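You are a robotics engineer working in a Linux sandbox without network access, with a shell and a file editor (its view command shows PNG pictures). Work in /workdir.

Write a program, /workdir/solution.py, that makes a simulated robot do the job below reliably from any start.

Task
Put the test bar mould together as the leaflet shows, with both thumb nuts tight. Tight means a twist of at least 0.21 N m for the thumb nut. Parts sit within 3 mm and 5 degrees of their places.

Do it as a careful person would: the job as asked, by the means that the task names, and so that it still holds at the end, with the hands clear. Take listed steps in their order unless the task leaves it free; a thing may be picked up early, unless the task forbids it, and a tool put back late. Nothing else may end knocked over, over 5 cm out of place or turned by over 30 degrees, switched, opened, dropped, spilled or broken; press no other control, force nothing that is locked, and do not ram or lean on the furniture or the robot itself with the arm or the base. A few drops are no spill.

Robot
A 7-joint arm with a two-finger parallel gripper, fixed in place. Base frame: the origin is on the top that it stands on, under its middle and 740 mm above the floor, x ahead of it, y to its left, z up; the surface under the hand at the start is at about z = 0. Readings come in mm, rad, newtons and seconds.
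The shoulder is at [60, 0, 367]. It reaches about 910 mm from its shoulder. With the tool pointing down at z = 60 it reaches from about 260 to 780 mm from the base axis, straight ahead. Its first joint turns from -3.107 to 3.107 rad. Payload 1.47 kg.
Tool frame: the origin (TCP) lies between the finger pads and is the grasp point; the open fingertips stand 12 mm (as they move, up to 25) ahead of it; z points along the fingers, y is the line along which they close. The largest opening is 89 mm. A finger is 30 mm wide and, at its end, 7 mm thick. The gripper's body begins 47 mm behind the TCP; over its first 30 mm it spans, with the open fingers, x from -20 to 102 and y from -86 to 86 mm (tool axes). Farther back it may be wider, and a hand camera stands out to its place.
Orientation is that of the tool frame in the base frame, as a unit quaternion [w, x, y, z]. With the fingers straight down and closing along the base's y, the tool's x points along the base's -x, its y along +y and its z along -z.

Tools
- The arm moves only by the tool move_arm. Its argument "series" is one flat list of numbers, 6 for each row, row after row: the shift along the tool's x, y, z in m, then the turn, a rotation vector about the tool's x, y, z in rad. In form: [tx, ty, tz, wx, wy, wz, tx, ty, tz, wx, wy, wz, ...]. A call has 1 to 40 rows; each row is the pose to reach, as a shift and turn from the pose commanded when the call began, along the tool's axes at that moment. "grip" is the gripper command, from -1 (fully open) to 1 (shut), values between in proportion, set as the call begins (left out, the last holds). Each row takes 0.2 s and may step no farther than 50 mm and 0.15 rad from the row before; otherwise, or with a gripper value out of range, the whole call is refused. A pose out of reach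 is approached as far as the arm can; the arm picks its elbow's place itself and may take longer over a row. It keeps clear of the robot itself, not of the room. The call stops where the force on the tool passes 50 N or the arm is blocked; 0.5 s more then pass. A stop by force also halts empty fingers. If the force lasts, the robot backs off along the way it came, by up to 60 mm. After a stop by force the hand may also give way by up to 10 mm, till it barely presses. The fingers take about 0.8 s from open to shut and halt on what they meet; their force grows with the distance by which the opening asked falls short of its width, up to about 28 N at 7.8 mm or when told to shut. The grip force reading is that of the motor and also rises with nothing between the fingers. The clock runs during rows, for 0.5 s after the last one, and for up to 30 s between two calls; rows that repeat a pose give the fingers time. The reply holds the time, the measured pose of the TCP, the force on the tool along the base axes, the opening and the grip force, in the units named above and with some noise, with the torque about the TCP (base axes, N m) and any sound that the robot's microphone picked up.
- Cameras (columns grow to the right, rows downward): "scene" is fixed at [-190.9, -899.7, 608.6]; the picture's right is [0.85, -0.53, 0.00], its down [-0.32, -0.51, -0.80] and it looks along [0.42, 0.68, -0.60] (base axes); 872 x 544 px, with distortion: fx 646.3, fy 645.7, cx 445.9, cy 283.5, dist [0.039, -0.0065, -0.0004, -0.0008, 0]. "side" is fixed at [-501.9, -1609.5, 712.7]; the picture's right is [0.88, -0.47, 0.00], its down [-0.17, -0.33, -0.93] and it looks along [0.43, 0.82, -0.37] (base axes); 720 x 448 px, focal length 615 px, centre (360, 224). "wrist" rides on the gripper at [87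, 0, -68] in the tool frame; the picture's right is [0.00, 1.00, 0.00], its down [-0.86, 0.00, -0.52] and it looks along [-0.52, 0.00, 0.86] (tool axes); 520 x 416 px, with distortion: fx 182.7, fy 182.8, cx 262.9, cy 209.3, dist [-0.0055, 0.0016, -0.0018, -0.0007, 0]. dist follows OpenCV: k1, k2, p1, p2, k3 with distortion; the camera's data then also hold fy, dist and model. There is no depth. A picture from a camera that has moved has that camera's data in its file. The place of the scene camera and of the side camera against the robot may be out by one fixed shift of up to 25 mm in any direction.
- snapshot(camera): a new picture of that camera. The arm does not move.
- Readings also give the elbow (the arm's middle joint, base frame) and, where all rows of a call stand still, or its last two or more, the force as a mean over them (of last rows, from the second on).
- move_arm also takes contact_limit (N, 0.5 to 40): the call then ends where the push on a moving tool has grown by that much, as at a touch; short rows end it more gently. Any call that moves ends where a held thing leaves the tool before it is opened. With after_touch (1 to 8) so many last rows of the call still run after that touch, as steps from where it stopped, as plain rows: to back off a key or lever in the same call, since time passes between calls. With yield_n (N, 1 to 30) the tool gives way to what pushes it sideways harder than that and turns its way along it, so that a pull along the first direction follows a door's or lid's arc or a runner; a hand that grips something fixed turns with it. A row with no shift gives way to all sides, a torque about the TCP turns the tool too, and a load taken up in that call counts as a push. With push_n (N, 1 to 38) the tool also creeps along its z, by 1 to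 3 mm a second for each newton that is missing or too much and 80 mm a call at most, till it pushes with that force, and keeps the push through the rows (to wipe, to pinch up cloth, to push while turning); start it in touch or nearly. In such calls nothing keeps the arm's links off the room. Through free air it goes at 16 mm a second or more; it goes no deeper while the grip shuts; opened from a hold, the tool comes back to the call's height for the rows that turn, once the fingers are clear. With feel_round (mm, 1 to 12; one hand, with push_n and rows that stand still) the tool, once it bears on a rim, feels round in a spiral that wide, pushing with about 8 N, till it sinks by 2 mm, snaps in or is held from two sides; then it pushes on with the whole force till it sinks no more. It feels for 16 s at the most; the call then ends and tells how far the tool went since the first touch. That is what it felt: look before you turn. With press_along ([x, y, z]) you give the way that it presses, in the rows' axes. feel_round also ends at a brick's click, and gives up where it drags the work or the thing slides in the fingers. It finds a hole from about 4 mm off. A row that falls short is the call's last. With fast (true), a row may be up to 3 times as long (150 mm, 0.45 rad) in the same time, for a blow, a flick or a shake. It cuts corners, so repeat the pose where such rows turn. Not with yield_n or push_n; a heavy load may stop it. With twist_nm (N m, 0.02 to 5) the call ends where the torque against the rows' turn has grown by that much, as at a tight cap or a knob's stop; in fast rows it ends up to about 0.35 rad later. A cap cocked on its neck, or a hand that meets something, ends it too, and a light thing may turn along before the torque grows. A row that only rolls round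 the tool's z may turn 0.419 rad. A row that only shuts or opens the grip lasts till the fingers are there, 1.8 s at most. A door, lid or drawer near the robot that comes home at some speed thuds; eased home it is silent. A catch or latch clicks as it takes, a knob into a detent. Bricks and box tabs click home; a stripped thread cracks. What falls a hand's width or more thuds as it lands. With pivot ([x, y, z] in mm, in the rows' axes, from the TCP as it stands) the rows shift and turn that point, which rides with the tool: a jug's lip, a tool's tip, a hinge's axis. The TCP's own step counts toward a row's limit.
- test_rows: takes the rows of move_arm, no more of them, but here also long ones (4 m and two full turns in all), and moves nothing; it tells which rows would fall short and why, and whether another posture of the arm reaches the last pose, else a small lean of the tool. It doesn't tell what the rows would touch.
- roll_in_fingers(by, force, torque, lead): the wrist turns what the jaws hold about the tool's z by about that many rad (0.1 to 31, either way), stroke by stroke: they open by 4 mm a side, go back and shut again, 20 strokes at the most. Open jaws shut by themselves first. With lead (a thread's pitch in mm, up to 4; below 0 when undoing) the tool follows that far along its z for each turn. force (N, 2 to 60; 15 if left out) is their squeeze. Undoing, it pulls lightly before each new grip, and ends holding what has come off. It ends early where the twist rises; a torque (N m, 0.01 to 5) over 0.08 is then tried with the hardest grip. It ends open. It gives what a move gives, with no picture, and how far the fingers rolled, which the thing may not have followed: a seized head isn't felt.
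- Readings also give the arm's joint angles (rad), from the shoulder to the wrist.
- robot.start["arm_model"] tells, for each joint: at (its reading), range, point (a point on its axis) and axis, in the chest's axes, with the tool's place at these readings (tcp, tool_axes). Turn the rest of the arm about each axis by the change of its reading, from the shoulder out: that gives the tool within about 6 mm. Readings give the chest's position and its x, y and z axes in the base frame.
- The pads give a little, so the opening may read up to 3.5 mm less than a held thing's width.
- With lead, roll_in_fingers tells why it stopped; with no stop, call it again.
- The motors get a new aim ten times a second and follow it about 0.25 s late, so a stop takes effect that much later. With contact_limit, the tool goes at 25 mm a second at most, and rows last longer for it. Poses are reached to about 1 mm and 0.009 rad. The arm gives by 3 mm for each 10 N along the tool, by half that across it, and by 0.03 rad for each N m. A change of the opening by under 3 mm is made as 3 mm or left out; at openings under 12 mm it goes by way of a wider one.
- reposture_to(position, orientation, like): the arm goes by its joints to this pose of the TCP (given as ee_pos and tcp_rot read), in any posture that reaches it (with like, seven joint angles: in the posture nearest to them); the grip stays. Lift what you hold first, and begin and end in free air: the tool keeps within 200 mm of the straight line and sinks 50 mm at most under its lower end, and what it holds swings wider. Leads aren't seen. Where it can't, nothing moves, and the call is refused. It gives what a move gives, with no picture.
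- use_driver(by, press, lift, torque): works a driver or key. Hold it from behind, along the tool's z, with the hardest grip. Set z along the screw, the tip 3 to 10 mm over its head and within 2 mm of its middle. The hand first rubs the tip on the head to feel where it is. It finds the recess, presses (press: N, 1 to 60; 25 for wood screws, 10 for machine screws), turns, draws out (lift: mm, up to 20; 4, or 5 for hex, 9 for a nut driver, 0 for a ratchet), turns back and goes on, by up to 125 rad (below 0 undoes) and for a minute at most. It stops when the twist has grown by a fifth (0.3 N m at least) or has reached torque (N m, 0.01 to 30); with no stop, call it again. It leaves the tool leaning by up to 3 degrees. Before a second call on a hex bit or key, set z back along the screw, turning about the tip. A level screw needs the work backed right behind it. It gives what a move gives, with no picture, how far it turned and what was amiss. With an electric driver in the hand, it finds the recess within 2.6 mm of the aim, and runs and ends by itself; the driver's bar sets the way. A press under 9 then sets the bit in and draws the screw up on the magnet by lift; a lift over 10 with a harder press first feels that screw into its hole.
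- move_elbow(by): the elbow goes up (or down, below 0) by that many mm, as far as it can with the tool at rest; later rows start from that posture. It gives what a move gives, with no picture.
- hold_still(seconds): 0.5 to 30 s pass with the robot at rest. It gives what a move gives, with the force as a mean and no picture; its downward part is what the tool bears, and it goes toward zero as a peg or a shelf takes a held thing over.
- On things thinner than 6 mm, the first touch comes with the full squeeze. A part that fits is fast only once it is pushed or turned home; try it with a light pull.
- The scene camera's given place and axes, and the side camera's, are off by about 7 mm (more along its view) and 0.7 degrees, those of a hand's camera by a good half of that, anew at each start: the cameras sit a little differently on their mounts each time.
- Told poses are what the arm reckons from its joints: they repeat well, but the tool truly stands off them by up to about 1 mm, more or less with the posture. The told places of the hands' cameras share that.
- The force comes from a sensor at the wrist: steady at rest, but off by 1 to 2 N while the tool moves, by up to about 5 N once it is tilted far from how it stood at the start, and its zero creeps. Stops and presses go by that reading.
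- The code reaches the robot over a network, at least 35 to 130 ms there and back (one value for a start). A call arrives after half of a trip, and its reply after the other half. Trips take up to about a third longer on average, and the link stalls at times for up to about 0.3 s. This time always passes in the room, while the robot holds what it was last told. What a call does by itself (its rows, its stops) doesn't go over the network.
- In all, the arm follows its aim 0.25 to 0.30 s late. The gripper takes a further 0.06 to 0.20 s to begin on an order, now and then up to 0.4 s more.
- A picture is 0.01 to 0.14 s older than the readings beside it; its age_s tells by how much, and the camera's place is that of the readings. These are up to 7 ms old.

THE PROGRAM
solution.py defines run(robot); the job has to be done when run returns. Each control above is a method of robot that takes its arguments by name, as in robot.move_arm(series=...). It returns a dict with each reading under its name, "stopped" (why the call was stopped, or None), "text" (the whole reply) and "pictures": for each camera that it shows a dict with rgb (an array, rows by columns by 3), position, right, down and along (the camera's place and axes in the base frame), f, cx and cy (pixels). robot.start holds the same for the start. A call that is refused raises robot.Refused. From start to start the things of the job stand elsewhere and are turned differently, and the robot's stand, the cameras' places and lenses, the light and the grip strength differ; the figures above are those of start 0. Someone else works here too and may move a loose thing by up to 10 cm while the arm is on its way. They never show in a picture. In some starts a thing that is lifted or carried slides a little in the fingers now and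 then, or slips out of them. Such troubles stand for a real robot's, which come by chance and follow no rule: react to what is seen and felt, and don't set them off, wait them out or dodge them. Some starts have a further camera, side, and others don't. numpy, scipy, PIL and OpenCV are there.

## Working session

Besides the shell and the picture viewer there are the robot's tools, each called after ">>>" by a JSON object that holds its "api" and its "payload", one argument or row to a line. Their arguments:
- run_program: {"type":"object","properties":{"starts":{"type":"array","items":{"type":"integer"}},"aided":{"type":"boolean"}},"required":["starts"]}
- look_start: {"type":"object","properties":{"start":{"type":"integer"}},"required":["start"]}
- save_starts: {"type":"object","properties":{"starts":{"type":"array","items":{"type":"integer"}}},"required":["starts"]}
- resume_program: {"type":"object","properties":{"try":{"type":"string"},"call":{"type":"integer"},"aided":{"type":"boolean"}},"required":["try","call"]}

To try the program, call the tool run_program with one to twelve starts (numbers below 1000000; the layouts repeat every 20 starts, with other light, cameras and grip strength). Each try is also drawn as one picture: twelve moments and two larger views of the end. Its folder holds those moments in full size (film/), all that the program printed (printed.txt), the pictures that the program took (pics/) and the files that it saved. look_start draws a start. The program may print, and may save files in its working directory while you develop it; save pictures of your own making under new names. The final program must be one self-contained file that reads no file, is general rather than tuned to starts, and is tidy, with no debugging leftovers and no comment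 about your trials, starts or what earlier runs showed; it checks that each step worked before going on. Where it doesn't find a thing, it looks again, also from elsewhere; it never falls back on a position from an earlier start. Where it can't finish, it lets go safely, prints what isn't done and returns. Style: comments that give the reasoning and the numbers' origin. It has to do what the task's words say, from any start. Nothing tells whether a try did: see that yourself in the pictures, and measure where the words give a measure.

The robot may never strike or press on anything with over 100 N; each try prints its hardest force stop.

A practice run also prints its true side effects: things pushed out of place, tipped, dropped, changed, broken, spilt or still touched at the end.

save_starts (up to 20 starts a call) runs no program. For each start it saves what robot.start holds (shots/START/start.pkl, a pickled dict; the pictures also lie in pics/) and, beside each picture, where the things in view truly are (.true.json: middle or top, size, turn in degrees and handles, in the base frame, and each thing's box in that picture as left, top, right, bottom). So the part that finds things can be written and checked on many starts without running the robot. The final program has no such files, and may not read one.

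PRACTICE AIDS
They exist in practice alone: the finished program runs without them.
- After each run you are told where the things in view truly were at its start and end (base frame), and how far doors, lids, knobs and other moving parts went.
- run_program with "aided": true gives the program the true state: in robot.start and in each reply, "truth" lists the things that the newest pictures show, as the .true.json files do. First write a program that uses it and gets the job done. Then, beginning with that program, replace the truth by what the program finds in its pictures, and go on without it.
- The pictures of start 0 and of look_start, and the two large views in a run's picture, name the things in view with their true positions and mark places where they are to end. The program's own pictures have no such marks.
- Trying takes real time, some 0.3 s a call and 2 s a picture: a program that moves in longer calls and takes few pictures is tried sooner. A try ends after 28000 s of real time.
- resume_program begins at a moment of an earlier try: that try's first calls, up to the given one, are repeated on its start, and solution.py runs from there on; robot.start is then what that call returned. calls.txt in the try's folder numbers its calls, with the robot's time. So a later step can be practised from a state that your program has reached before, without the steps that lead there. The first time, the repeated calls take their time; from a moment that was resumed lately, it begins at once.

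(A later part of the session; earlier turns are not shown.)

```bash
cd /workdir && cat src/d_see.py
```

```text
# -------------------------------------------------------------------- seeing

# Contrast is taken relative to the lightness, so that an edge counts the same in
# light and shade; this offset keeps the grain of dark areas down.
DARK = 20.0
CUBE_EDGES = np.vstack([np.roll(np.linspace((-1, y, z), (1, y, z), 120), k, 1) for y, z in oblong(1, 1) for k in range(3)])


class View:
    """A picture with its camera. `solids` are the boxes that block its sight."""

    def __init__(self, picture):
        self.rgb = np.asarray(picture["rgb"])
        left, _, right = np.linalg.svd(np.array([picture[k] for k in ("right", "down", "along")], float).T)
        self.told = np.eye(4)
        self.told[:3, :3], self.told[:3, 3] = left @ right, picture["position"]
        self.eye, self.tool, self.to_arm = self.told, None, None
        self.focal = np.array([picture["f"], picture.get("fy", picture["f"])], float)
        self.centre = np.array([picture["cx"], picture["cy"]], float)
        self.lens = np.array(picture.get("dist", [0] * 5), float)
        # Channels: lightness, redness, blueness. Colour has half the grain of
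        # lightness, and under glare it alone tells steel from the table.
        red, green, blue = cv2.split(cv2.GaussianBlur(self.rgb.astype(np.float32), (0, 0), 0.6))
        self.image = np.dstack([(red + green + blue) / 3, 2.2 * (red - green), 2.2 * (blue - green)])
        dx, dy = (cv2.Sobel(self.image, -1, *order, scale=1 / 8) / (self.image[..., :1] + DARK)
                  for order in ((1, 0), (0, 1)))
        self.tensor = np.dstack([(dx * dx).sum(2), (dx * dy).sum(2), (dy * dy).sum(2)])
        # The pixels that show the scene, and those of them that no known edge runs through.
        self.clear, self.fresh = np.ones((2, *self.rgb.shape[:2]), np.uint8)

    def mask_hand(self, tool, opening):
        self.tool = tool
        self.clear[:] = 1
        self.mask(tool @ joined(BODY, finger_boxes(opening)))

    def mask(self, solids):
        """Leave out the pixels that boxes near the camera cover."""
        height, width = self.clear.shape
        grid = np.stack(np.meshgrid(np.arange(1, width, 3), np.arange(1, height, 3)), -1)
        sights = np.c_[((grid - self.centre) / self.focal).reshape(-1, 2), np.ones(grid[..., 0].size)]
        covered = hidden(self.eye[:3, 3], carry(self.eye, sights * 250), solids)
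        clear = cv2.resize((~covered).reshape(grid.shape[:2]).astype(np.uint8), (width, height),
                           interpolation=cv2.INTER_NEAREST)
        self.clear &= cv2.erode(clear, np.ones((3, 3), np.uint8))

    def only(self, colour, known):
        """This view for finding something new of a colour: without the edges that have
        nothing like it beside them, or that lie within 2 px of those of some known boxes."""
        view, points = copy.copy(self), np.vstack([carry(box, CUBE_EDGES) for box in known])
        pixels = self.pixels(points).round().astype(int)
        shown = ((pixels >= 0) & (pixels < self.clear.shape[::-1])).all(1)
        shown[shown] = ~hidden(self.eye[:3, 3], points[shown], known)
        view.fresh = self.fresh.copy()
        view.fresh[pixels[shown, 1], pixels[shown, 0]] = 0
        view.fresh = cv2.erode(view.fresh, cv2.getStructuringElement(cv2.MORPH_CROSS, (3, 3)), iterations=2)
        logs = np.log(cv2.GaussianBlur(self.rgb.astype(np.float32), (0, 0), 1) + 4)
        tints, (low, high) = logs[..., ::2] - logs[..., 1:2], np.transpose(colour[:2])
        tints -= np.median(tints[self.clear > 0], 0)
        # Single pixels stray 0.1 farther than the medians that the ranges are for.
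        like = ((tints > low - 0.1) & (tints < high + 0.1)).all(2)
        view.tensor = self.tensor * cv2.dilate(like.astype(np.uint8), np.ones((5, 5)))[..., None]
        return view

    def pixels(self, points):
        """Where points show; far outside the picture if they are behind the lens."""
        local = carry(inverse(self.eye), points)
        flat = np.clip(local[..., :2] / np.maximum(local[..., 2:], 1e-3), -2.5, 2.5)
        x, y = flat[..., 0], flat[..., 1]
        k1, k2, p1, p2, k3 = self.lens
        r = np.minimum(x * x + y * y, 4)
        gain = 1 + r * (k1 + r * (k2 + r * k3))
        bent = np.stack([x * gain + 2 * p1 * x * y + p2 * (r + 2 * x * x),
                         y * gain + 2 * p2 * x * y + p1 * (r + 2 * y * y)], -1)
        return np.where(local[..., 2:] > 5, bent * self.focal + self.centre, -1e4)

    def sample(self, image, pixels):
        pixels = pixels.astype(np.float32)
        return cv2.remap(image, pixels[..., 0], pixels[..., 1], cv2.INTER_LINEAR)

    def edge_maps(self, grid, others):
        """For a level grid of points: which of them the view sees, and how clearly
        (0 to 1) an edge runs through each in each of the 12 directions."""
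        pixels = self.pixels(grid)
        seen = self.sample(self.clear & self.fresh, pixels) > 0
        xx, xy, yy = self.sample(self.tensor, pixels).transpose(2, 0, 1)
        per_y, per_x = np.gradient(pixels.astype(np.float32), axis=(0, 1))
        # Towards the horizon, many points crowd into one pixel and tell nothing.
        seen &= np.abs(per_x[..., 0] * per_y[..., 1] - per_x[..., 1] * per_y[..., 0]) > 0.1
        seen[seen] = ~hidden(self.eye[:3, 3], grid[seen], others)
        maps = []
        for direction in np.arange(12) * PI / 12:
            u, v = (math.cos(direction) * per_x + math.sin(direction) * per_y).transpose(2, 0, 1)
            along = np.abs(u * u * xx + 2 * u * v * xy + v * v * yy) / (u * u + v * v + 1e-9)
            strength = np.maximum(0, np.sqrt(np.abs(xx + yy - along)) - 1.5 * np.sqrt(along) - 0.008)
            maps.append(cv2.dilate(strength / (strength + 0.03), np.ones((2, 2))))
        return seen, np.array(maps, np.float32) * seen

    def edges(self, part, reach, others):
        """Look for the part's visible edges within `reach` pixels. Gives their
        places on the part, the pixels and normals found, and a weight for each
        (0 where no edge shows)."""
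        rows = part.shape.edges
        points = carry(part.at, rows[:, :3])
        at = self.pixels(points)
        along = self.pixels(carry(part.at, rows[:, :3] + 0.5 * rows[:, 3:6])) - at
        size = np.linalg.norm(along, axis=1, keepdims=True) + 1e-9
        normal = np.c_[-along[:, 1], along[:, 0]] / size
        steps = np.arange(-reach - 0.75, reach + 0.8, 0.25)
        window = at[:, None] + normal[:, None] * steps[:, None]
        # A side face seen as a sliver blurs its two edges into one: skip those.
        sliver = ((self.pixels(carry(part.at, rows[:, :3] - rows[:, 6:] * [0, 0, 1])) - at) * normal).sum(1)
        seen = (self.sample(self.clear, window).all(1) & (size[:, 0] > 0.05) & ~((sliver > 0.4) & (sliver < 2.5))
                & ~hidden(self.eye[:3, 3], points, joined(part.solids, others)))
        if not seen.any():
            return rows[:0, :3], at[:0], normal[:0], np.zeros(0)
        at, normal, window, sliver = at[seen], normal[seen], window[seen], sliver[seen]
        slope, contrast = self.slopes(window, (along / size)[seen])
        # Where a side face shows, its lower edge follows the upper one: the pair
        # tells the two apart.
        lower = self.slopes(window + (normal * sliver[:, None])[:, None], (along / size)[seen])[1]
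        merit = contrast / (contrast + 0.06) + 0.7 * (sliver[:, None] > 0.4) * lower / (lower + 0.06)
        steps = steps[2:-2]
        peak = (slope[:, 1:-1] >= slope[:, :-2]) & (slope[:, 1:-1] > slope[:, 2:])
        merit = (merit * np.minimum(1, contrast / 0.05) * np.exp(-(steps / reach) ** 2 / 2))[:, 1:-1] * peak
        index, best = np.arange(len(at)), merit.argmax(1)
        before, top, after = (slope[index, best + k] for k in range(3))
        offset = steps[best + 1] + 0.25 * np.clip((before - after) / (2 * (before - 2 * top + after) - 1e-9), -1, 1)
        # Grain gives contrasts up to about 0.03; real edges mostly exceed 0.08.
        weight = np.clip((contrast[index, best + 1] - 0.03) / 0.05, 0, 1) * peak[index, best]
        return rows[seen, :3], at + normal * offset[:, None], normal, weight

    def slopes(self, window, along):
        """The change of colour over one pixel along rows of quarter-pixel steps,
        plain and relative to the lightness."""
        profile = sum(self.sample(self.image, window + k * along[:, None]) for k in (-1, 0, 1)) / 3
        slope = np.linalg.norm(profile[:, 4:] - profile[:, :-4], axis=2)
        return slope, slope / (profile[:, 2:-2, 0] + DARK)


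def match(part, views, others):
    """The share of the part's visible edge samples that show within a pixel of
    where they should, and how many are visible."""
    hits = count = 0
    for view in views:
        places, found, normal, weight = view.edges(part, 1.5, others)
        if len(places):
            due = view.pixels(carry(part.at, places))
            hit, fresh = np.abs(((due - found) * normal).sum(1)) < 1, view.sample(view.fresh, due[None])[0] > 0
            hits, count = hits + (weight * hit)[fresh].sum(), count + fresh.sum()
    return hits / max(count, 1), count


def tint(part, views, others):
    """How much redder, bluer and lighter than the table round it a part's top is."""
    top = carry(part.solids[0], ring(0, 0, 1, 0.6, 8)[:, :3])
    # A part over the table's level may lie on the mould, which hides the table near it.
    table = ring(*part.at[:2, 3], 0, part.shape.length / 2 + (45 if part.at[2, 3] < 14 else 110), 24)[:, :3]
    medians = []
    for points in (top, table):
        colours = []
        for view in views:
            pixels = view.pixels(points)[None]
            seen = (view.sample(view.clear, pixels)[0] > 0) & ~hidden(view.eye[:3, 3], points, others)
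            colours.append(view.sample(view.rgb, pixels)[0, seen])
        logs = np.log(np.vstack(colours) + 4.0)
        medians.append(np.median(np.c_[logs[:, ::2] - logs[:, 1:2], logs[:, 1]], 0) if len(logs) else np.full(3, np.nan))
    return medians[0] - medians[1]


def right_colour(part, views, others):
    return all(low < value < high for value, (low, high) in zip(tint(part, views, others), part.shape.colour))


def fit(parts, views, spread, others, reaches=(4, 2.5, 1.5, 1.5), mount=None):
    """Move the parts till their edges lie on those in the views (robust
    Gauss-Newton). `spread` is how far each may be off in its own six axes.
    With `mount`, the camera's seat on the hand is solved for as well and
    returned, and each view may be off as much as the arm's readings are."""
    spreads = [spread] * len(parts)
    if mount is not None:
        spreads += [(0.8, 0.8, 0.8, 0.006, 0.006, 0.006)] + [(0.4, 0.4, 0.4, 0.001, 0.001, 0.001)] * len(views)
    stiffness = np.maximum(np.concatenate(spreads), 1e-5) ** -2.0
    state = np.zeros((len(spreads), 6))
    origins = [part.at for part in parts]

    def apply():
        for part, origin, six in zip(parts, origins, state):
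            part.at = origin @ twist(six)
        for view, six in zip(views, state[len(parts) + 1:]):
            view.eye = view.told @ mount @ twist(state[len(parts)] + six)

    apply()
    for reach in reaches:
        found = [(i, j, view.edges(part, reach, joined(others, solids_of(p for p in parts if p is not part))))
                 for i, part in enumerate(parts) for j, view in enumerate(views)]
        for _ in range(3):
            normal_matrix, gradient = np.diag(stiffness), stiffness * state.ravel()
            for i, j, (places, pixels, normal, weight) in found:
                view, to_eye = views[j], inverse(views[j].eye) @ parts[i].at
                local = carry(to_eye, places)
                miss = ((view.pixels(carry(parts[i].at, places)) - pixels) * normal).sum(1)
                pull = np.c_[normal, -(normal * local[:, :2]).sum(1) / local[:, 2]] * view.focal[0] / local[:, 2:]
                slopes = np.zeros((len(miss), len(state), 6))
                slopes[:, i] = np.c_[pull @ to_eye[:3, :3], np.cross(places, pull @ to_eye[:3, :3])]
                if mount is not None:
                    slopes[:, len(parts)] = slopes[:, len(parts) + 1 + j] = -np.c_[pull, np.cross(local, pull)]
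                slopes = slopes.reshape(len(miss), state.size)
                # Samples on one edge err together, so each counts as good to 0.6 px only.
                weight = weight / (1 + (miss / (0.3 * reach)) ** 2) / 0.6 ** 2
                normal_matrix = normal_matrix + slopes.T @ (slopes * weight[:, None])
                gradient = gradient + slopes.T @ (weight * miss)
            state -= np.linalg.solve(normal_matrix, gradient).reshape(-1, 6)
            apply()
    return None if mount is None else mount @ twist(state[len(parts)])


def refit(part, views, spread, others, starts, good):
    """Fit a part from the first of some poses and, unless a `good` share of its
    edges then match, from the others too. Gives the share at the best pose."""
    tried = []
    for part.at in starts:
        fit([part], views, spread, others)
        share, count = match(part, views, others)
        # The first pose is the likeliest; another has to beat it by more than the
        # half-dozen samples that may match by chance.
        tried.append((share - (0.02 + 6 / (count + 1)) * bool(tried), share, part.at))
        if tried[0][1] > good:
            break
    _, share, part.at = max(tried, key=lambda entry: entry[0])
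    return share


class EdgeField:
    """How clearly some views show an edge, in each direction, at the points of a
    grid: a square round a place and a margin round that, at some heights."""

    def __init__(self, views, centre, radius, margin, heights, others, cell):
        self.centre, self.heights, self.cell = centre, heights, cell
        self.size, self.margin = 2 * round(radius / cell) + 1, math.ceil(margin / cell) + 1
        ticks = (np.arange(self.size + 2 * self.margin) - self.size // 2 - self.margin) * cell
        self.maps = np.zeros((13, len(heights), len(ticks), len(ticks)), np.float32)
        for level, z in enumerate(heights):
            grid = np.stack(np.meshgrid(centre[0] + ticks, centre[1] + ticks, z), -1)[:, :, 0]
            seen = strength = 0
            for view in views:
                sees, shows = view.edge_maps(grid, others)
                seen, strength = seen + sees, strength + shows
            # What no view sees counts as a faint edge.
            self.maps[:12, level] = (strength + 0.05) / (seen + 0.2)
        # The 13th map is for steep edges.
        self.maps[12] = self.maps[:12].max(0)

    def best(self, sketch, attitudes, most):
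        """The best (score, pose) pairs for a sketch at some attitudes: it is slid over
        the maps, and lifted as far as they reach."""
        size = self.size
        best, best_lift, best_attitude = np.zeros((3, size, size), np.float32)
        for index, attitude in enumerate(attitudes):
            rows = moved(sketch, attitude)
            cells = np.round(rows[:, :2] / self.cell).astype(int) + self.margin
            levels = np.abs(rows[:, 2:3] - self.heights).argmin(1)
            turns = np.round(np.arctan2(rows[:, 4], rows[:, 3]) * 12 / PI).astype(int) % 12
            lifts = len(self.heights) - levels.max()
            scores = np.zeros((lifts, size, size), np.float32)
            for (x, y), level, turn in zip(cells, levels, np.where(np.abs(rows[:, 5]) > 0.45, 12, turns)):
                scores += self.maps[turn, level:level + lifts, y:y + size, x:x + size]
            better = scores.max(0) > best
            chosen = scores[:, better]
            best[better], best_lift[better], best_attitude[better] = chosen.max(0), chosen.argmax(0), index
        peaks = np.argwhere(best == cv2.dilate(best, np.ones((7, 7))))
        return [(best[y, x], pose(*(self.centre + (np.array([x, y]) - size // 2) * self.cell), best_lift[y, x] * self.cell)
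                 @ attitudes[int(best_attitude[y, x])]) for y, x in peaks[np.argsort(-best[tuple(peaks.T)])[:most]]]


def headings(shape, span, cell):
    """Turns up to a span, so close together that a shape's ends move by about a cell and a half."""
    return np.linspace(0, span, math.ceil(span * (shape.radius / cell + 2) / 1.6), endpoint=False)


def seek(shape, views, centre, radius, others, cell=2.0, most=8):
    """The likeliest poses of a shape that stands on the table, within a square round `centre`."""
    field = EdgeField(views, centre, radius, shape.radius, np.unique(shape.sketch[:, 2].round(1)), others, cell)
    return [at for _, at in field.best(shape.sketch, [pose(yaw=yaw) for yaw in headings(shape, shape.period, cell)], most)]


def seek_fallen(shape, field, leaning):
    """The likeliest poses of a shape that may lie on something and, if asked, lean
    on it. Small parts look much the same at many headings, so each sector has its say."""
    length, width, height = shape.size
    # The steps move the ends and the sides by 4 mm; nothing here holds an end up by over 55.
    pitches = np.arange(0, min(0.95, 55 / length), 8 / length)
    rolls = np.arange(0, 0.65, 9 / max(width, height))
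    tilts = [(sign * pitch, side * roll) for pitch, roll in itertools.product(pitches, rolls)
             for sign in ((1, -1) if pitch and shape.period > PI else (1,)) for side in ((1, -1) if roll else (1,))]
    found, sketch = [], shape.sketch[::1 + len(shape.sketch) // 40]
    for group, span in [(tilts[:1], shape.period)] + [(tilts[1:], 2 * PI)] * leaning:
        rested = [at_height(tilted(*tilt), shape.solids, 0) for tilt in group]
        sectors = np.array_split(headings(shape, span, field.cell), math.ceil(span / 0.8))
        guesses = [guess for yaws in sectors
                   for guess in field.best(sketch, [pose(yaw=yaw) @ at for yaw in yaws for at in rested], 3)]
        found += [at for _, at in sorted(guesses, key=lambda guess: -guess[0])[:10]]
    return found


def mount_by_fingers(views):
    """A first guess at how far the camera sits off its told place: the shift
    that lays the outline of the open, black fingers on that in the pictures."""
    half = FULL_OPENING / 2
    rims = [((-12, half, 11), (12, half, 11), (0, 0, 1)), ((-14, half, 8), (-14, half, -20), (-1, 0, 0)),
            ((15, half + 3, 11.5), (15, half + 7, 11.5), (0, 0, 1)), ((15, half + 8, 9), (15, half + 8, -4), (0, 1, 0))]
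    rim = np.vstack([np.c_[np.linspace(a, b, 6), np.tile(out, (6, 1))] for a, b, out in rims])
    rim = np.vstack([rim, rim * [1, -1, 1, 1, -1, 1]])
    view = views[0]
    # The fingers are the only thing that is dark in every picture.
    lightness = np.log(np.max([v.image[..., 0] for v in views], 0) + DARK)
    shift = np.zeros(3)
    for step in (2.2, 0.3):
        shifts = shift + step * np.array(list(itertools.product(range(-9, 10), repeat=3)))
        outside, inside = (view.sample(lightness, view.pixels(
            carry(view.tool, rim[:, :3] + side * (0.6 + step / 2) * rim[:, 3:])
            - (shifts @ view.told[:3, :3].T)[:, None])) for side in (1, -1))
        shift = shifts[(outside - inside).sum(1).argmax()]
    return pose(*shift)
```

```bash
cd /workdir && cat src/e_scene.py; cat dev_run.py dev_drop.py lg.sh
```

```text
# ----------------------------------------------------------------- the scene

TABLE = boxes((-1500, 1500, -1500, 1500, -50, 0))
# The stand's foot under the slab.
FOOT = boxes((-110, 80, -80, 160, 0, 68))
# A wall may stand right behind the leaflet's foot (in its frame).
WALL = boxes((-1000, 1000, 200, 300, 0, 1000))
# Well over the leaflet, which at 265 mm is the tallest thing on the table.
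SURVEY_HEIGHT = 350.0
COUNTS = {shape: len(places) for shape, places in seats()}
# How far a part's pose may be off in its own axes before a fit, for fit().
ON_TABLE = (3, 3, 0, 0, 0, 0.03)
# From close by, the arm's errors also seem to lift and tilt things a little.
AS_SEEN = (3, 3, 1.5, 0.004, 0.004, 0.02)


class Scene:
    """What is known to be where, and the looking that tells it. `placed` lists the
    (shape, seat) of the parts in the mould, `lost` parts as they were last seen."""

    def __init__(self, robot, arm):
        self.robot, self.arm = robot, arm
        self.told_mount, self.mount = None, np.eye(4)
        self.plate = self.leaflet = self.holder = None
        self.loose, self.placed, self.lost = [], [], []
        self.mould_in_doubt = False
        self.random = np.random.default_rng(0)

    def solids(self, *without):
        parts = [self.plate, self.leaflet, self.holder, *self.loose]
        return solids_of(part for part in parts if part and part not in without)

    def around(self, *parts):
        """What the hand must not touch when it handles some parts."""
        return joined(self.solids(*parts), self.leaflet.at @ WALL)

    def obstacles(self):
        # Until the leaflet is found, it may stand anywhere.
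        return joined(TABLE, self.around(), solids_of(self.lost)) if self.leaflet else shifted(TABLE, z=275)

    def headroom(self):
        """The height at which fingertips and loads travel: 20 mm over the studs and the parts."""
        return max(STUD_TOP, highest(solids_of(self.loose + self.lost))) + 20

    def snapshot(self):
        return View(self.robot.snapshot(camera="wrist")["pictures"]["wrist"])

    def mounted(self, view):
        view.eye = view.told @ self.mount
        view.mask_hand(view.told @ inverse(self.told_mount), self.arm.opening)
        return view

    def look(self, past_load=True):
        view = self.mounted(self.snapshot())
        if past_load and len(self.arm.load):
            view.mask(view.tool @ self.arm.load)
        # Pictures and readings place the tool up to 1 mm apart.
        view.to_arm = self.arm.tool @ inverse(view.tool)
        return view

    def look_at(self, target, away, earlier, slant):
        """A picture of a point from about `away` mm, if possible with the camera on
        another side than in the earlier views. A slant view tells heights better."""
        options = []
        for yaw, pitch, far in itertools.product(np.arange(12) * PI / 6, (0.3, 0, -0.3, -0.6), (1, 1.4)):
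            tool = pointing_down(0, 0, 0, yaw, pitch)
            # The fingers hide the picture's lower part, so aim above its middle.
            tool[:3, 3] = target - carry(tool @ self.told_mount, [0, -0.3 * far * away, far * away])
            if clearance(tool @ self.arm.carried(), joined(self.obstacles(), stand_boxes(tool))) < 25:
                continue
            blind = hidden(carry(tool, self.told_mount[:3, 3]), target + ring(0, 0, 0, 0.3 * away)[:, :3],
                           joined(stand_boxes(tool), self.solids()), 70).mean()
            alike = [math.cos(yaw - heading(view.tool)) for view in earlier]
            cost = self.arm.strain(tool) + 6 * blind + 0.7 * sum(alike) + 2 * pitch ** 2 + 5 * far
            if slant:
                # Some chance in the choice makes a second search differ from the first.
                cost += 2.2 * pitch + 3 * max([0, *alike]) + self.random.uniform(0, 0.5)
            options.append((cost, tool))
        for _, tool in sorted(options, key=lambda option: option[0])[:6]:
            try:
                self.arm.travel(self.obstacles(), tool)
                return self.look()
            except Setback:
                continue
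        raise Setback("no place to look at %s from" % np.round(target))

    def look_from_sides(self, target, away, count=3, slant=True):
        """Some pictures of a point, as far as they can be had."""
        views = []
        for _ in range(count):
            with contextlib.suppress(Setback):
                views.append(self.look_at(target, away, views, slant))
        return views

    def look_round(self, x, y):
        """Three pictures from high above a place, a third of a turn apart. They
        also give a first calibration of the camera."""
        views, mounts, yaw = [], [], heading(self.arm.aim)
        for turn in (0, 2 * PI / 3, -2 * PI / 3):
            self.arm.travel(self.obstacles(), pointing_down(x, y, SURVEY_HEIGHT, yaw + turn))
            views.append(self.snapshot())
            mounts.append(untwist(inverse(self.arm.tool) @ views[-1].told))
        self.told_mount = twist(np.mean(mounts, 0))
        self.mount = mount_by_fingers([self.mounted(view) for view in views])
        return [self.mounted(view) for view in views]

    def spot(self, shape, views, centre, radius, wanted=1, cell=2.0):
        """Up to `wanted` new parts of a shape that the views show, best first."""
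        others, found, chosen = joined(SLAB, self.solids()), [], []
        for at, mistake in itertools.product(seek(shape, views, centre, radius, others, cell, 12 + 4 * wanted),
                                             [pose(), *MISTAKES.get(shape, [])]):
            part = Part(shape, at @ mistake)
            if self.plausible(part, views, others):
                # Plate and leaflet come first, when the camera's tilt is not yet well known.
                fit([part], views, (2 * cell, 2 * cell, 0, 0, 0, 0.1), others, mount=None if self.leaflet else self.mount)
                share, count = match(part, views, others)
                # Few visible samples can match by chance.
                found.append((share * count / (count + len(shape.sketch) / 2), part))
        found.sort(key=lambda pair: -pair[0])
        for merit, part in found:
            # Shadows and the furniture's edges match up to 0.55, and 0.65 for the row's long lines.
            if merit > {ROW: 0.7, PLATE: 0.5, LEAFLET: 0.5}.get(shape, 0.6) and clearance(part.solids, solids_of(chosen)) > 0:
                chosen.append(part)
        print('spot', shape.name, wanted, ' '.join('%.2f' % m for m, p in found if p in chosen or clearance(p.solids, solids_of(chosen)) > 0)[:30])  #dev
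        return chosen[:wanted]

    def plausible(self, part, views, others):
        """Not inside something else, and right in colour; a leaflet faces the plate."""
        if clearance(part.solids, joined(FOOT, others)) < -3:
            return False
        if part.shape is LEAFLET:
            return carry(inverse(part.at), self.plate.at[:3, 3])[1] < 0
        return right_colour(part, views, others)

    def find_plate(self):
        """Look round from above the hand's start, then from in front of the arm."""
        start = self.arm.aim[:2, 3]
        self.arm.move(pointing_down(*start, SURVEY_HEIGHT, heading(self.arm.aim)), opening=FULL_OPENING)
        for place in (start, (380, 0), (300, -250), (300, 250)):
            views = self.look_round(*place)
            for self.plate in self.spot(PLATE, views, place, 520, cell=3):
                self.calibrate(views)
                return views
        raise Setback("the base plate was not found")

    def find_leaflet(self, views):
        for target in ([0, 0, 0], [0, 200, 0], [0, -200, 0]):
            views += self.look_from_sides(carry(self.plate.at, target), 400, 2, slant=False)
            self.calibrate(views)
            for self.leaflet in self.spot(LEAFLET, views, self.plate.at[:2, 3], 360, cell=4):
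                self.note_fixtures()
                return
        raise Setback("the leaflet, which the hand has to keep clear of, was not found")

    def note_fixtures(self):
        # The forearm stays over the mould's height everywhere.
        self.arm.fixtures = joined(SLAB, shifted(TABLE, z=PLATE_TOP + BAR_HEIGHT), self.leaflet.solids, self.leaflet.at @ WALL)

    def orient_plate(self, views):
        """The outline leaves a half turn open; the short pins, which stand out
        from the smooth top, settle it."""
        pins = np.array([[(x, y, PLATE_TOP + z) for z in (3, 8, 13)] for x, y in SHORT_PINS])
        turns = [self.plate.at, self.plate.at @ pose(yaw=PI)]
        contrasts = [cv2.GaussianBlur(view.tensor[..., ::2].sum(2), (0, 0), 1) for view in views]
        evidence = [sum(np.log(0.01 + np.sqrt(view.sample(busy, view.pixels(carry(at, pins)))).mean(1)).sum()
                        for view, busy in zip(views, contrasts)) for at in turns]
        print('pins', np.round(evidence, 1))  #dev
        self.plate.at = turns[int(np.argmax(evidence))]

    def lying(self, shape):
        return [part for part in self.loose if part.shape.kind is shape]

    def missing(self, shape):
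        return COUNTS[shape] - len(self.lying(shape)) - sum(kind is shape for kind, _ in self.placed)

    def place(self, shape, seat):
        self.placed.append((shape, seat))
        self.plate.shape = assembled(self.placed)

    def collect(self, views, shape):
        """Add the missing parts of a shape that the views show."""
        if shape is not DIVIDER:
            self.loose += self.spot(shape, views, self.plate.at[:2, 3], 620, self.missing(shape))
            return
        for row in self.spot(ROW, views, self.plate.at[:2, 3], 620):
            self.holder = Part(HOLDER, row.at)
            self.loose += [Part(DIVIDER, row.at @ at) for at in IN_HOLDER]

    def calibrate(self, views):
        """Solve for the camera's seat on the hand, with all that is found so far."""
        for _ in range(2):
            self.mount = fit([self.plate] + self.loose, views, ON_TABLE,
                             joined(SLAB, self.solids(self.plate, self.holder, *self.loose)), mount=self.mount)

    def survey(self):
        """Find the plate and the leaflet from high up, then the parts from lower down,
        with more views for as long as one is missing."""
        far, near = self.find_plate(), []
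        self.find_leaflet(far)
        for again in (False, True, True):
            if any(map(self.missing, COUNTS)):
                near += [view for x, away in ((-320, 280), (0, 210), (320, 280))
                         for view in self.look_from_sides(carry(self.plate.at, [x, 0, 0]), away, 2, slant=again)]
                self.take_stock(far, near)
        self.outline_table()

    def outline_table(self):
        """The table reaches at least as far as the things on it."""
        corners = [carry(box, [(x, y, -1) for x, y in oblong(1, 1)]) for box in self.solids()]
        self.arm.table = cv2.convexHull(np.vstack([SHOULDER, *corners])[:, :2].astype(np.float32))

    def take_stock(self, far, near):
        """The plainest parts come first: they improve the calibration that the others need."""
        self.calibrate(far + near)
        self.orient_plate(far[-2:] + near)
        for shape in filter(self.missing, (DIVIDER, STRAP, BLOCK, BAR, NUT)):
            self.collect(near, shape)
            self.calibrate(far + near)
        print('mount', six(self.mount), 'plate', show(self.plate.at), [self.missing(shape) for shape in COUNTS])  #dev

    def confirm(self, view, target, spread=ON_TABLE):
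        """Fit a loose part and its neighbours in a new view. Those that should show
        but don't are taken off the list, to be searched for."""
        near = [part for part in self.loose if distance(part.at, target.at) < 200]
        for part in near:
            others, before = joined(SLAB, self.solids(part, self.holder)), part.at
            fit([part], [view], spread, others)
            share, count = match(part, [view], others)
            if part is target: print('confirm %.2f %d' % (share, count), six(inverse(before) @ part.at), len(near))  #dev
            if part is not target:
                part.at = before
            if share < 0.55 and part is target or share < 0.3 and count > len(part.shape.sketch) / 2:
                print('lost', part.shape.name, show(before), '%.2f %d' % (share, count))  #dev
                part.at = before
                self.lose(part)
        if any(part not in self.loose for part in near):
            raise Setback("a part is no longer where it was")

    def lose(self, part):
        self.loose.remove(part)
        self.lost.append(part)

    def evidence(self, part, views, others):
        """Fit a guess at a fallen part. Gives by how many edge samples it beats the
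        65 in a hundred that a wrong guess can match, and whether it rests on something."""
        (length, width, height), leans = part.shape.size, part.at[2, 2] < 0.9999
        fit([part], views, (4, 4, 4, leans * 6 / max(width, height), leans * 5 / max(length, height), 5 / length), others)
        if part.shape is LYING_NUT:
            # It is round, so its y can be taken to be level.
            axis = pose(z=part.shape.size[2] / 2)
            part.at = part.at @ axis @ tilted(0, -math.atan2(*part.at[2, 1:3])) @ inverse(axis)
        solid, (share, count) = joined(TABLE, FOOT, others), match(part, views, others)
        # It can't be inside anything, but for pins in its holes, its ends in slots and a millimetre's error.
        if overlap(part.solids, solid) > 0.25 or not right_colour(part, views, others):
            return -math.inf, False
        # Two more free angles always match a little better.
        return (count * (share - 0.65 - 0.04 * leans),
                clearance(part.solids, solid) < 3 and lowest(part.solids) > -3 and part.at[2, 2] > 0.6)

    def recognise(self, kind, views, centre, radius, expected=None):
        """The parts of a kind that some views may show round a place, in any stance,
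        best first. Round an `expected` one, they may also lean and lie higher up."""
        others = joined(SLAB, self.solids())
        views = [view.only(kind.colour, others) for view in views]
        field = EdgeField(views, centre, radius, kind.radius + 25, np.arange(0, 100 if expected else 40, 3.0), others, 3)

        def rate(guesses, trust=1.0):
            return sorted(((trust * merit, rests, part) for part in guesses
                           for merit, rests in [self.evidence(part, views, others)]), key=lambda entry: -entry[0])

        def near(part):
            return [Part(part.shape, shifted(part.at @ pose(yaw=turn / part.shape.radius), x, y, z))
                    for x, y, z, turn in self.random.normal(0, (2.5, 2.5, 1.5, 2), (8, 4))]

        rated = rate(Part(shape, at @ mistake) for shape in STANCES[kind] for at in seek_fallen(shape, field, bool(expected))
                     for mistake in [pose(), *MISTAKES.get(shape, [])])
        # A fit can end on a neighbouring edge, so the best guesses are tried again from close by.
        rated += rate(guess for _, _, part in rated[:4] for guess in near(part))
        if expected:
            # It is believed over a near tie, such as between a lying block's two ends.
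            rated += rate(near(expected), 1.25)
        rated = sorted(((merit, part) for merit, rests, part in rated if rests and merit > 10), key=lambda pair: -pair[0])
        print('recognise', kind.name, np.round(centre), len(views), [('%.0f' % m, p.shape.name[-7:], '%.2f' % match(p, views, others)[0], six(p.at)) for m, p in rated[:1] + [r for r in rated if r[1].shape is not rated[0][1].shape or distance(r[1].at, rated[0][1].at) > 6][:1]])  #dev
        for _, part in rated:
            if lowest(part.solids) < 3:
                part.at = at_height(part.at, part.shape.solids, 0)
        return [part for _, part in rated]

    def find_lost(self):
        """Look for each lost part round the place where it was last seen; a person
        moves things by up to 100 mm, and they fall less far."""
        for last in list(self.lost):
            kind, centre = last.shape.kind, last.at[:3, 3]
            if self.missing(kind):
                views = self.look_from_sides(np.r_[centre[:2], 15 + last.shape.height / 2], 200)
                self.loose += self.recognise(kind, views, centre[:2], 115, last)[:1]
            self.lost = [part for part in self.lost if self.missing(part.shape.kind)]

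    def search(self, shape):
        """Find the missing parts of a shape, if need be all over the table. What seems
        to be one from afar is then looked at closely."""
        self.find_lost()
        for x in (0, -350, 350):
            if self.missing(shape):
                centre = carry(self.plate.at, [x, 0, 0])
                views = self.look_from_sides(centre, 300)
                for guess in self.recognise(shape, views, centre[:2], 300)[:1]:
                    close = self.look_from_sides(guess.at[:3, 3], 200)
                    self.loose += self.recognise(shape, close, guess.at[:2, 3], 60, guess)[:1]

    def mould_in(self, views):
        """The mould's pose as some views have it. It stands loose, so it may have slid."""
        mould, others = Part(self.plate.shape, self.plate.at), joined(SLAB, self.solids(self.plate))
        slides = [pose(x, y, 0, yaw) for x, y, yaw in itertools.product((0, -5, 5), (0, -5, 5), (0, -0.05, 0.05))]
        share = refit(mould, views, AS_SEEN, others, self.plate.at @ slides, 0.7)
        print('plate', six(inverse(self.plate.at) @ mould.at), '%.2f %d' % match(mould, views[-1:], others))  #dev
        if share < 0.55:
            self.mould_in_doubt = True
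            raise Setback("the mould is not where it was")
        if distance(self.plate.at, mould.at) > 3 or angle_between(self.plate.at, mould.at) > 0.02:
            self.plate.at = pose(*mould.at[:2, 3], 0, heading(mould.at))
        return mould.at

    def find_mould_again(self):
        views, old = self.look_from_sides(self.plate.at[:3, 3], 280), self.plate.at
        mould, others = Part(self.plate.shape, old), joined(SLAB, self.solids(self.plate))
        found = seek(PLATE, views, old[:2, 3], 130, others) if views else []
        # The outline leaves a half turn open; the nearer heading is the likelier.
        starts = [min(at, at @ pose(yaw=PI), key=lambda at: angle_between(at, old)) for at in found]
        if refit(mould, views, ON_TABLE, others, [old] + starts, 0.8) < 0.55:
            raise Setback("the mould was not found again")
        print('mould again', show(old), show(mould.at))  #dev
        self.plate.at, self.mould_in_doubt = mould.at, False

    def sits(self, part, seat, views):
        """Whether some views show a part at a pose in the plate's frame. It is also
        looked for higher up and aslant, where it may have stuck."""
        expected = self.mould_in(views) @ seat
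        starts = [expected @ twist([0, 0, lift, 0, tilt, 0]) for lift in range(0, 33, 4)
                  for tilt in (0, 0.08, -0.08, 0.16, -0.16) if abs(tilt) * part.shape.length / 2 < lift + 2]
        share = refit(part, views, (1, 1, 1, 0.005, 0.01, 0.02), joined(SLAB, self.solids(part)), starts, 0.75)
        print('sits', part.shape.name, six(inverse(expected) @ part.at), '%.2f' % share)  #dev
        # The task allows 3 mm and 0.087 rad.
        return share > 0.5 and distance(part.at, expected) < 2.9 and angle_between(part.at, expected) < 0.06

    def seated(self, part, seat, views):
        """As sits(), but a second look from close by has the last word against a part."""
        return self.sits(part, seat, views) or self.sits(part, seat, self.look_from_sides((self.plate.at @ seat)[:3, 3], 170))

    def vacant(self, shape, places):
        """The seats still to fill. Those near the robot are the hardest, so they come
        first and get the choice of parts."""
        return sorted((seat for seat in places if not any(kind is shape and distance(at, seat) < 1 for kind, at in self.placed)),
                      key=lambda seat: (self.plate.at @ seat)[0, 3])

    def inspect(self, shape):
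        """Look at the parts of one step from three sides. Any that doesn't sit counts as loose again."""
        views = self.look_from_sides(carry(self.plate.at, [0, 0, PLATE_TOP]), 200)
        self.mould_in(views)
        for seat in [seat for kind, seat in self.placed if kind is shape]:
            self.placed = [entry for entry in self.placed if entry[1] is not seat]
            self.plate.shape = assembled(self.placed)
            self.loose.append(Part(shape, self.plate.at @ seat))
            if self.seated(self.loose[-1], seat, views):
                self.loose.pop()
                self.place(shape, seat)
            else:
                print('! unseated', shape.name)  #dev
                self.lose(self.loose[-1])

import pickle, base64, re
STATE = None; TAG = ''; JOB = []
import builtins, io
def print(*a, **k):
    f = io.StringIO(); builtins.print(*a, **k, file=f); t = f.getvalue()
    open('log.txt', 'a').write(t)
    if t.startswith(('Not', 'Done', '! slip', '! uns')): builtins.print(t[:150].rstrip())
class Counted:
    refs = 0; truths = []
    def __init__(s, r): s.r, s.start, s.Refused, s.time, s.truth = r, r.start, r.Refused, r.start['time_s'], {}; s.last = r.start
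    def __getattr__(s, n):
        def f(**k):
            try: out = getattr(s.r, n)(**k)
            except s.Refused as e:
                s.refs += 1; s.refs < 8 and print('REF', *([np.round(k['position']), np.round(k['like'], 1), np.round(s.last['joint angles'], 1)] if 'like' in k else [n, str(e)[:200]])); raise
            if 'left the tool' in str(out.get('stopped')) or n != 'test_rows' and re.search('thud|click|crack|sound|heard', out.get('text', '')): print('! slip?', n, out['time_s'], np.round(s.last['ee_pos']), np.round(out['ee_pos']), out['finger_gap'], re.findall('.{0,20}(?:thud|click|crack|sound|heard).{0,30}', out['text']))
            if n == 'reposture_to' and (out['stopped'] or np.abs(np.array(out['joint angles']) - k['like']).max() > 0.25): print('OFF', np.round(s.last['joint angles'], 2), 'like', np.round(k['like'], 2), 'got', np.round(out['joint angles'], 2), np.round(k['position']), np.round(out['ee_pos']))
            if n == 'snapshot': s.truths = (s.truths + [out.get('truth', [])])[-3:]
            s.time = out.get('time_s', s.time); s.last = out if 'joint angles' in out else s.last
            return out
        return f
SH = {s.name: s for s in (PLATE, HOLDER, LEAFLET, *[x for v in STANCES.values() for x in v + [v[1].onto]])}
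def dump(job, tag=''):
    sc = job.scene; d = lambda p: p and (p.shape.name, p.at)
    pickle.dump(dict(m=sc.mount, t=sc.told_mount, one=[d(p) for p in (sc.plate, sc.leaflet, sc.holder, job.held)], loose=[d(p) for p in sc.loose],
                     placed=[(k.name, a) for k, a in sc.placed], aim=job.arm.aim, lost=[d(p) for p in sc.lost], opening=job.arm.opening, attempts=job.attempts, hold=job.hold, tag=tag, table=job.arm.table, plan=job.plan and tuple(job.plan)[1:]), open('state_%.1f.pkl' % job.robot.time, 'wb'))
    print('== %s @%.1f' % (tag, job.robot.time), job.robot.refs or ''); job.robot.refs = 0
def restore(job):
    s = pickle.loads(base64.b64decode(STATE)); sc = job.scene; u = lambda p: p and Part(SH[p[0]], p[1])
    sc.mount, sc.told_mount, job.arm.aim, job.hold = s['m'], s['t'], s['aim'], s['hold']
    sc.plate, sc.leaflet, sc.holder, job.held = map(u, s['one']); sc.loose = [u(p) for p in s['loose']]; [sc.place(SH[k], a) for k, a in s['placed']]
    global TAG; TAG = s.get('tag', ''); job.note_hold(job.held, job.hold); job.plan = s.get('plan') and Plan(job.held, *s['plan'])
    job.grasp = job.hold; sc.survey = lambda: None; sc.lost = [u(p) for p in s.get('lost', [])]; job.attempts = s.get('attempts', 0)
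    sc.outline_table(); sc.note_fixtures()
    if s.get('table') is not None: job.arm.table = s['table']
    if TAG == 'setback': job.recover()
_Job = Job
def Job(robot):
    if STATE: robot.start.setdefault('arm_model', {'range': RANGE})
    job = _Job(Counted(robot)); JOB.append(job)
    if STATE: restore(job)
    return job
_recognise = Scene.recognise
def recognise(self, kind, views, centre, radius, expected=None):
    R = _recognise(self, kind, views, centre, radius, expected); job = JOB[0]; dump(job, 'rec')
    pickle.dump((kind.name, len(views), centre, radius, expected and (expected.shape.name, expected.at), job.robot.truths), open('rec_%.1f.pkl' % job.robot.time, 'wb'))
    T = {tuple(t['centre']): t for T in job.robot.truths for t in T if kind.name.split()[-1] in t['name']}
    known = [carry(p.at, [0, 0, kind.height / 2]) for p in self.loose] + [carry(self.plate.at @ a, [0, 0, kind.height / 2]) for k, a in self.placed]
    print('  true', [(list(map(int, c)), int(t['yaw']), t.get('tilt')) for c, t in T.items() if min([np.linalg.norm(k - c) for k in known], default=99) > 5], 'found', R and R[0].solids[0][:3, 3].round())
    return R
Scene.recognise = recognise

import zlib
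INJ = dict(k=None, rg=None, seen=set())
P_DROP, P_TILT, SEED = {BAR: 0.15, DIVIDER: 0.25, BLOCK: 0.5, STRAP: 0.5, NUT: 0.6}, 0.4, 0
_take, _go = _Job.take, Arm.go
def take(self, plan):
    rg = INJ['rg'] = INJ['rg'] or np.random.default_rng(SEED + zlib.crc32(np.array(self.robot.start['ee_pos']).tobytes()))
    n = len(self.scene.placed); INJ['k'] = None; INJ['job'] = self
    if n not in INJ['seen'] and rg.random() < P_DROP[plan.part.shape.kind]:
        INJ['k'] = rg.uniform(0, 1) * distance(plan.start, self.scene.plate.at @ plan.goal); INJ['to'] = self.scene.plate.at @ plan.goal
    INJ['seen'].add(n); _take(self, plan)
def go(self, goal, posture):
    _go(self, goal, posture)
    if self.width and INJ['k'] is not None and np.linalg.norm((self.aim @ inverse(INJ['job'].hold) - INJ['to'])[:2, 3]) < max(INJ['k'], 60):
        INJ['k'] = None; rg = INJ['rg']; back = self.aim; kind = INJ['job'].held.shape; t = (0, 0)
        if rg.random() < P_TILT:
            t = (rg.uniform(0, 0.9) * (kind.length < 50), rg.choice([-1, 1]) * rg.uniform(0.25, 0.8))
            aim = at_height(back @ tilted(*t), self.carried(), 88)
            if clearance(aim @ self.carried(), joined(stand_boxes(aim), INJ['job'].scene.obstacles())) > 10 and self.can_move(aim, back): self.move(aim)
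            else: t = (0, 0)
        print('inject', kind.name, np.round(t, 2), (self.aim @ inverse(INJ['job'].hold))[:3, 3].round(), 'in plate', (inverse(INJ['job'].scene.plate.at) @ self.aim @ inverse(INJ['job'].hold))[:2, 3].round())
        self.grip(self.width + 14); self.move(back); self.grip(0)
_Job.take, Arm.go = take, go
#!/bin/bash
# condensed log: lg.sh RUN [from-time]
awk -v T=${2:-0} '/^== /{t=substr($NF~/^@/?$NF:$(NF-1),2)+0; if(t>=T) on=1} on' runs/$1/log.txt | grep -v "^OFF\|^== rec\|^spot\|^confirm \(0.[89]\|1\)\|^trip\|^plate\|^hand\|^REF\|^grip 2[67]\|^sits.* \(0.[789].\|1.00\)$" | sed 's/Trying again/TA/; s/0\.000/0/g; s/-0\.00 /0 /g; s/0\.00 /0 /g' | cut -c1-${W:-190}
```

```bash
cd /workdir && ./lg.sh 034_start29 380 | head -90
```

```text
== setback @395.9 
! dropped stop block [ 245. -208.   98.]
recognise stop block [ 245. -208.] 3 []
  true [([221, -194, 47], -90, 66)] found []
recognise stop block [ 241. -150.] 3 []
  true [([221, -194, 47], -90, 66)] found []
recognise stop block [241. 200.] 3 []
  true [([221, -194, 47], -90, 66)] found []
recognise stop block [ 241. -500.] 3 []
  true [([221, -194, 47], -90, 66)] found []
plan 1.0 stop block (182.1,-477.0,-0.0|-79.6) [1.62 0 -55.96|0 -0.150 0] (40.0,-39.0,18.0|0.0) 0
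grip 18.3 [ 0.1 -0.2  0.5] [0.72 -0.27 0.16|0.001 0 0.007]
SHORT [-1.58 -0.13  0.64  2.92  0.39  0.49  0.27] joints allow a turn about the tool's z of: [2.967, -3.316]
chest position: [-0.1, 0.0, 367.0]
chest axes: [[1.0, 0.0, 02], [0.0, 1.0, -02], [-
TA: the arm fell short of a pose
== setback @510.4 
SHORT [-1.54 -0.58  0.57  2.85  0.45  1.    0.21] 
joints allow a turn about the tool's z of: [3.316, -4.538]
chest position: [0.0, 0.0, 367.0]
chest axes: [[1.0, 0.0, 0.0], [0.0, 1.0, 0.0], [0.0, 0.0
TA: the arm fell short of a pose
== setback @512.6 
SHORT [-0.29 -0.15 -0.76  2.94 -0.04  0.45  0.57] 
joints allow a turn about the tool's z of: [2.618, -4.363]
chest position: [-0.1, 0.1, 367.0]
chest axes: [[1.0, 0.0, 02], [0.0, 1.0, -02], [
TA: the arm fell short of a pose
== setback @521.6 
SHORT [-0.48 -0.61 -0.57  2.87 -0.28  0.95  0.8 ] 
joints allow a turn about the tool's z of: [3.316, -4.538]
chest position: [0.0, 0.0, 367.0]
chest axes: [[1.0, 0.0, 0.0], [0.0, 1.0, 0.0], [0.0, 0.0
TA: the arm fell short of a pose
== setback @523.8 
recognise stop block [ 245. -208.] 3 []
  true [([221, -197, 49], -90, 90)] found []
recognise stop block [ 241. -150.] 3 []
  true [([221, -197, 49], -90, 90)] found []
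recognise stop block [241. 200.] 3 []
  true [([221, -197, 49], -90, 90)] found []
recognise stop block [ 241. -500.] 3 []
  true [([221, -197, 49], -90, 90)] found []
plan 1.2 stop block (239.0,-548.2,-0.0|-103.2) [1.62 0 -55.96|0 -0.150 0] (40.0,-39.0,18.0|90.0) 0
grip 18.8 [ 0.5 -0.4  0.5] [1.32 -0.16 -0.18|-0.006 -0.003 -0.021]
SHORT [ 0.36 -0.52 -1.44  2.88 -1.06  0.75 -0.08] ]
joints allow a turn about the tool's z of: [3.491, -3.142]
chest position: [-0.1, 0.1, 367.0]
chest axes: [[1.0, 0.0, 02], [0.0, 1.0, -02], 
TA: the arm fell short of a pose
== setback @653.3 
SHORT [ 0.08 -0.87 -0.96  2.84 -0.82  1.21 -0.19] 8]
joints allow a turn about the tool's z of: [4.712, -3.142]
chest position: [0.0, 0.0, 367.0]
chest axes: [[1.0, 0.0, 0.0], [0.0, 1.0, 0.0], [0.0, 0
TA: the arm fell short of a pose
== setback @655.5 
SHORT [-1.   -0.13  0.14  2.96 -0.24  0.43 -0.64] joints allow a turn about the tool's z of: [3.84, -2.443]
chest position: [0.0, 0.0, 367.0]
chest axes: [[1.0, 0.0, 01], [0.0, 1.0, -01], [-0.
TA: the arm fell short of a pose
== setback @663.5 
SHORT [-0.93 -0.55  0.11  2.9  -0.08  0.9  -0.79] oints allow a turn about the tool's z of: [4.712, -3.142]
chest position: [0.0, 0.0, 367.0]
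chest axes: [[1.0, 0.0, 0.0], [0.0, 1.0, 0.0], [0.0, 0.0, 
TA: the arm fell short of a pose
== setback @665.7 
recognise stop block [ 245. -208.] 3 [('12', 'p block', '1.00', '[232.55 -196.79 19.05|0 -0 1.588]')]
  true [([222, -198, 49], -90, 90)] found [ 233. -197.   38.]
plan 1.3 stop block (232.6,-196.8,19.0|91.0) [-1.62 0 -55.96|0 0.150 0] (40.0,-39.0,18.0|-90.0) 0
confirm 0.73 44 [-2.32 -1.20 0.00|0 -0 -0.004] 1
stopped in row 7: the force on the tool changed by as much as was asked; the commanded pose now lies on the row's line, as far along as the tool got
TA: the fingers did not get to the stop block
== setback @731.5 
recognise stop block [ 234. -199.] 3 [('17', 'p block', '0.89', '[223.00 -197.21 39.09|-0 0 -3.125]')]
  true [([222, -198, 49], -90, 90)] found [ 223. -197.   48.]
plan 3.4 lying stop block (223.0,-197.2,39.1|-179.1) [4.00 0 -31.00|0 0 0] (99.6,157.6,0.0|0.0) 0
confirm 0.72 73 [-0.79 0 0.00|0 0 -0.008] 1
confirm 0.70 73 [1.70 -0.38 3.13|0 0.001 0] 1
grip 18.3 [ 0.2 -0.3  0.4] [-1.81 -1.13 2.63|-0.004 0.002 0.002]
plan 2.0 lying stop block (400.0,-250.0,0.0|-90.0) [-11.64 0 -27.63|0 1.000 0] (93.3,151.3,19.0|45.0) 0
confirm 0.78 41 [-3.09 0.42 0.00|0 -0 0] 2
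grip 18.3 [ 0.3 -0.2  0.1] [-1.00 0.17 2.67|0.006 0.002 -0.006]
TA: no place was found to put the lying stop block down
== setback @835.6 1
TA: no place was found to put the lying stop block down
== setback @835.6 
Not done: the stop blocks, clamp straps, thumb nuts (it went wrong twelve times).
```

```bash
cd /workdir && awk '$2>495 && $2<525' runs/034_start29/calls.txt | cut -c1-260; grep -n "SHORT" -B6 runs/034_start29/log.txt | sed -n 1,30p | cut -c1-220
```

```text
345 496.4 s move_arm
346 498.3 s reposture_to
347 499.4 s reposture_to
348 500.4 s reposture_to
349 501.3 s reposture_to
350 502.4 s reposture_to
351 503.5 s reposture_to
352 505.3 s reposture_to
353 506.3 s reposture_to
354 506.3 s snapshot
355 506.4 s test_rows
356 507.6 s move_arm
357 510.4 s move_arm
358 512.6 s move_arm
359 513.8 s move_arm
360 515.1 s reposture_to
361 516.3 s reposture_to
362 517.6 s reposture_to
363 517.6 s snapshot
364 518.8 s reposture_to
365 518.9 s test_rows
366 521.6 s move_arm
367 523.8 s move_arm
123-plan 1.0 stop block (182.1,-477.0,-0.0|-79.6) [1.62 0.00 -55.96|0.000 -0.150 0.000] (40.0,-39.0,18.0|0.0) 0
124-confirm 1.00 51 [-0.41 0.00 -0.00|0.000 0.000 0.026] 4
125-confirm 1.00 50 [-0.84 0.13 0.36|0.001 0.001 0.009] 4
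126-grip 18.3 [ 0.1 -0.2  0.5] [0.72 -0.27 0.16|0.001 0.000 0.007]
127-trip 80 4 3 0.0
128-hand [0.03 0.04 -0.61|-0.000 -0.012 -0.000] 1.00 29 plate [0.87 -0.69 1.48|-0.002 0.006 0.003] 0.79 264
129:SHORT [-1.58 -0.13  0.64  2.92  0.39  0.49  0.27] joints allow a turn about the tool's z of: [2.967, -3.316]
130-chest position: [-0.1, 0.0, 367.0]
131-chest axes: [[1.0, 0.0, 0.0002], [0.0, 1.0, -0.0002], [-
132-Trying again: the arm fell short of a pose
133-== setback @510.4 
134:SHORT [-1.54 -0.58  0.57  2.85  0.45  1.    0.21] 
135-joints allow a turn about the tool's z of: [3.316, -4.538]
136-chest position: [0.0, 0.0, 367.0]
137-chest axes: [[1.0, 0.0, 0.0], [0.0, 1.0, 0.0], [0.0, 0.0
138-Trying again: the arm fell short of a pose
139-== setback @512.6 
140-hand [0.86 0.99 -0.90|0.000 -0.001 0.000] 0.50 29 plate [1.41 -0.05 1.00|-0.001 0.005 0.001] 0.83 260
141:SHORT [-0.29 -0.15 -0.76  2.94 -0.04  0.45  0.57] 
142-joints allow a turn about the tool's z of: [2.618, -4.363]
143-chest position: [-0.1, 0.1, 367.0]
144-chest axes: [[1.0, 0.0, 0.0002], [0.0, 1.0, -0.0002], [
145-Trying again: the arm fell short of a pose
146-== setback @521.6 
147:SHORT [-0.48 -0.61 -0.57  2.87 -0.28  0.95  0.8 ] 
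--
167-plan 1.2 stop block (239.0,-548.2,-0.0|-103.2) [1.62 0.00 -55.96|0.000 -0.150 0.000] (40.0,-39.0,18.0|90.0) 0
168-confirm 1.00 50 [-0.43 -0.20 -0.00|-0.000 0.000 -0.044] 3
169-confirm 1.00 50 [-1.38 -0.37 0.04|-0.000 -0.002 -0.019] 3
170-grip 18.8 [ 0.5 -0.4  0.5] [1.32 -0.16 -0.18|-0.006 -0.003 -0.021]
```

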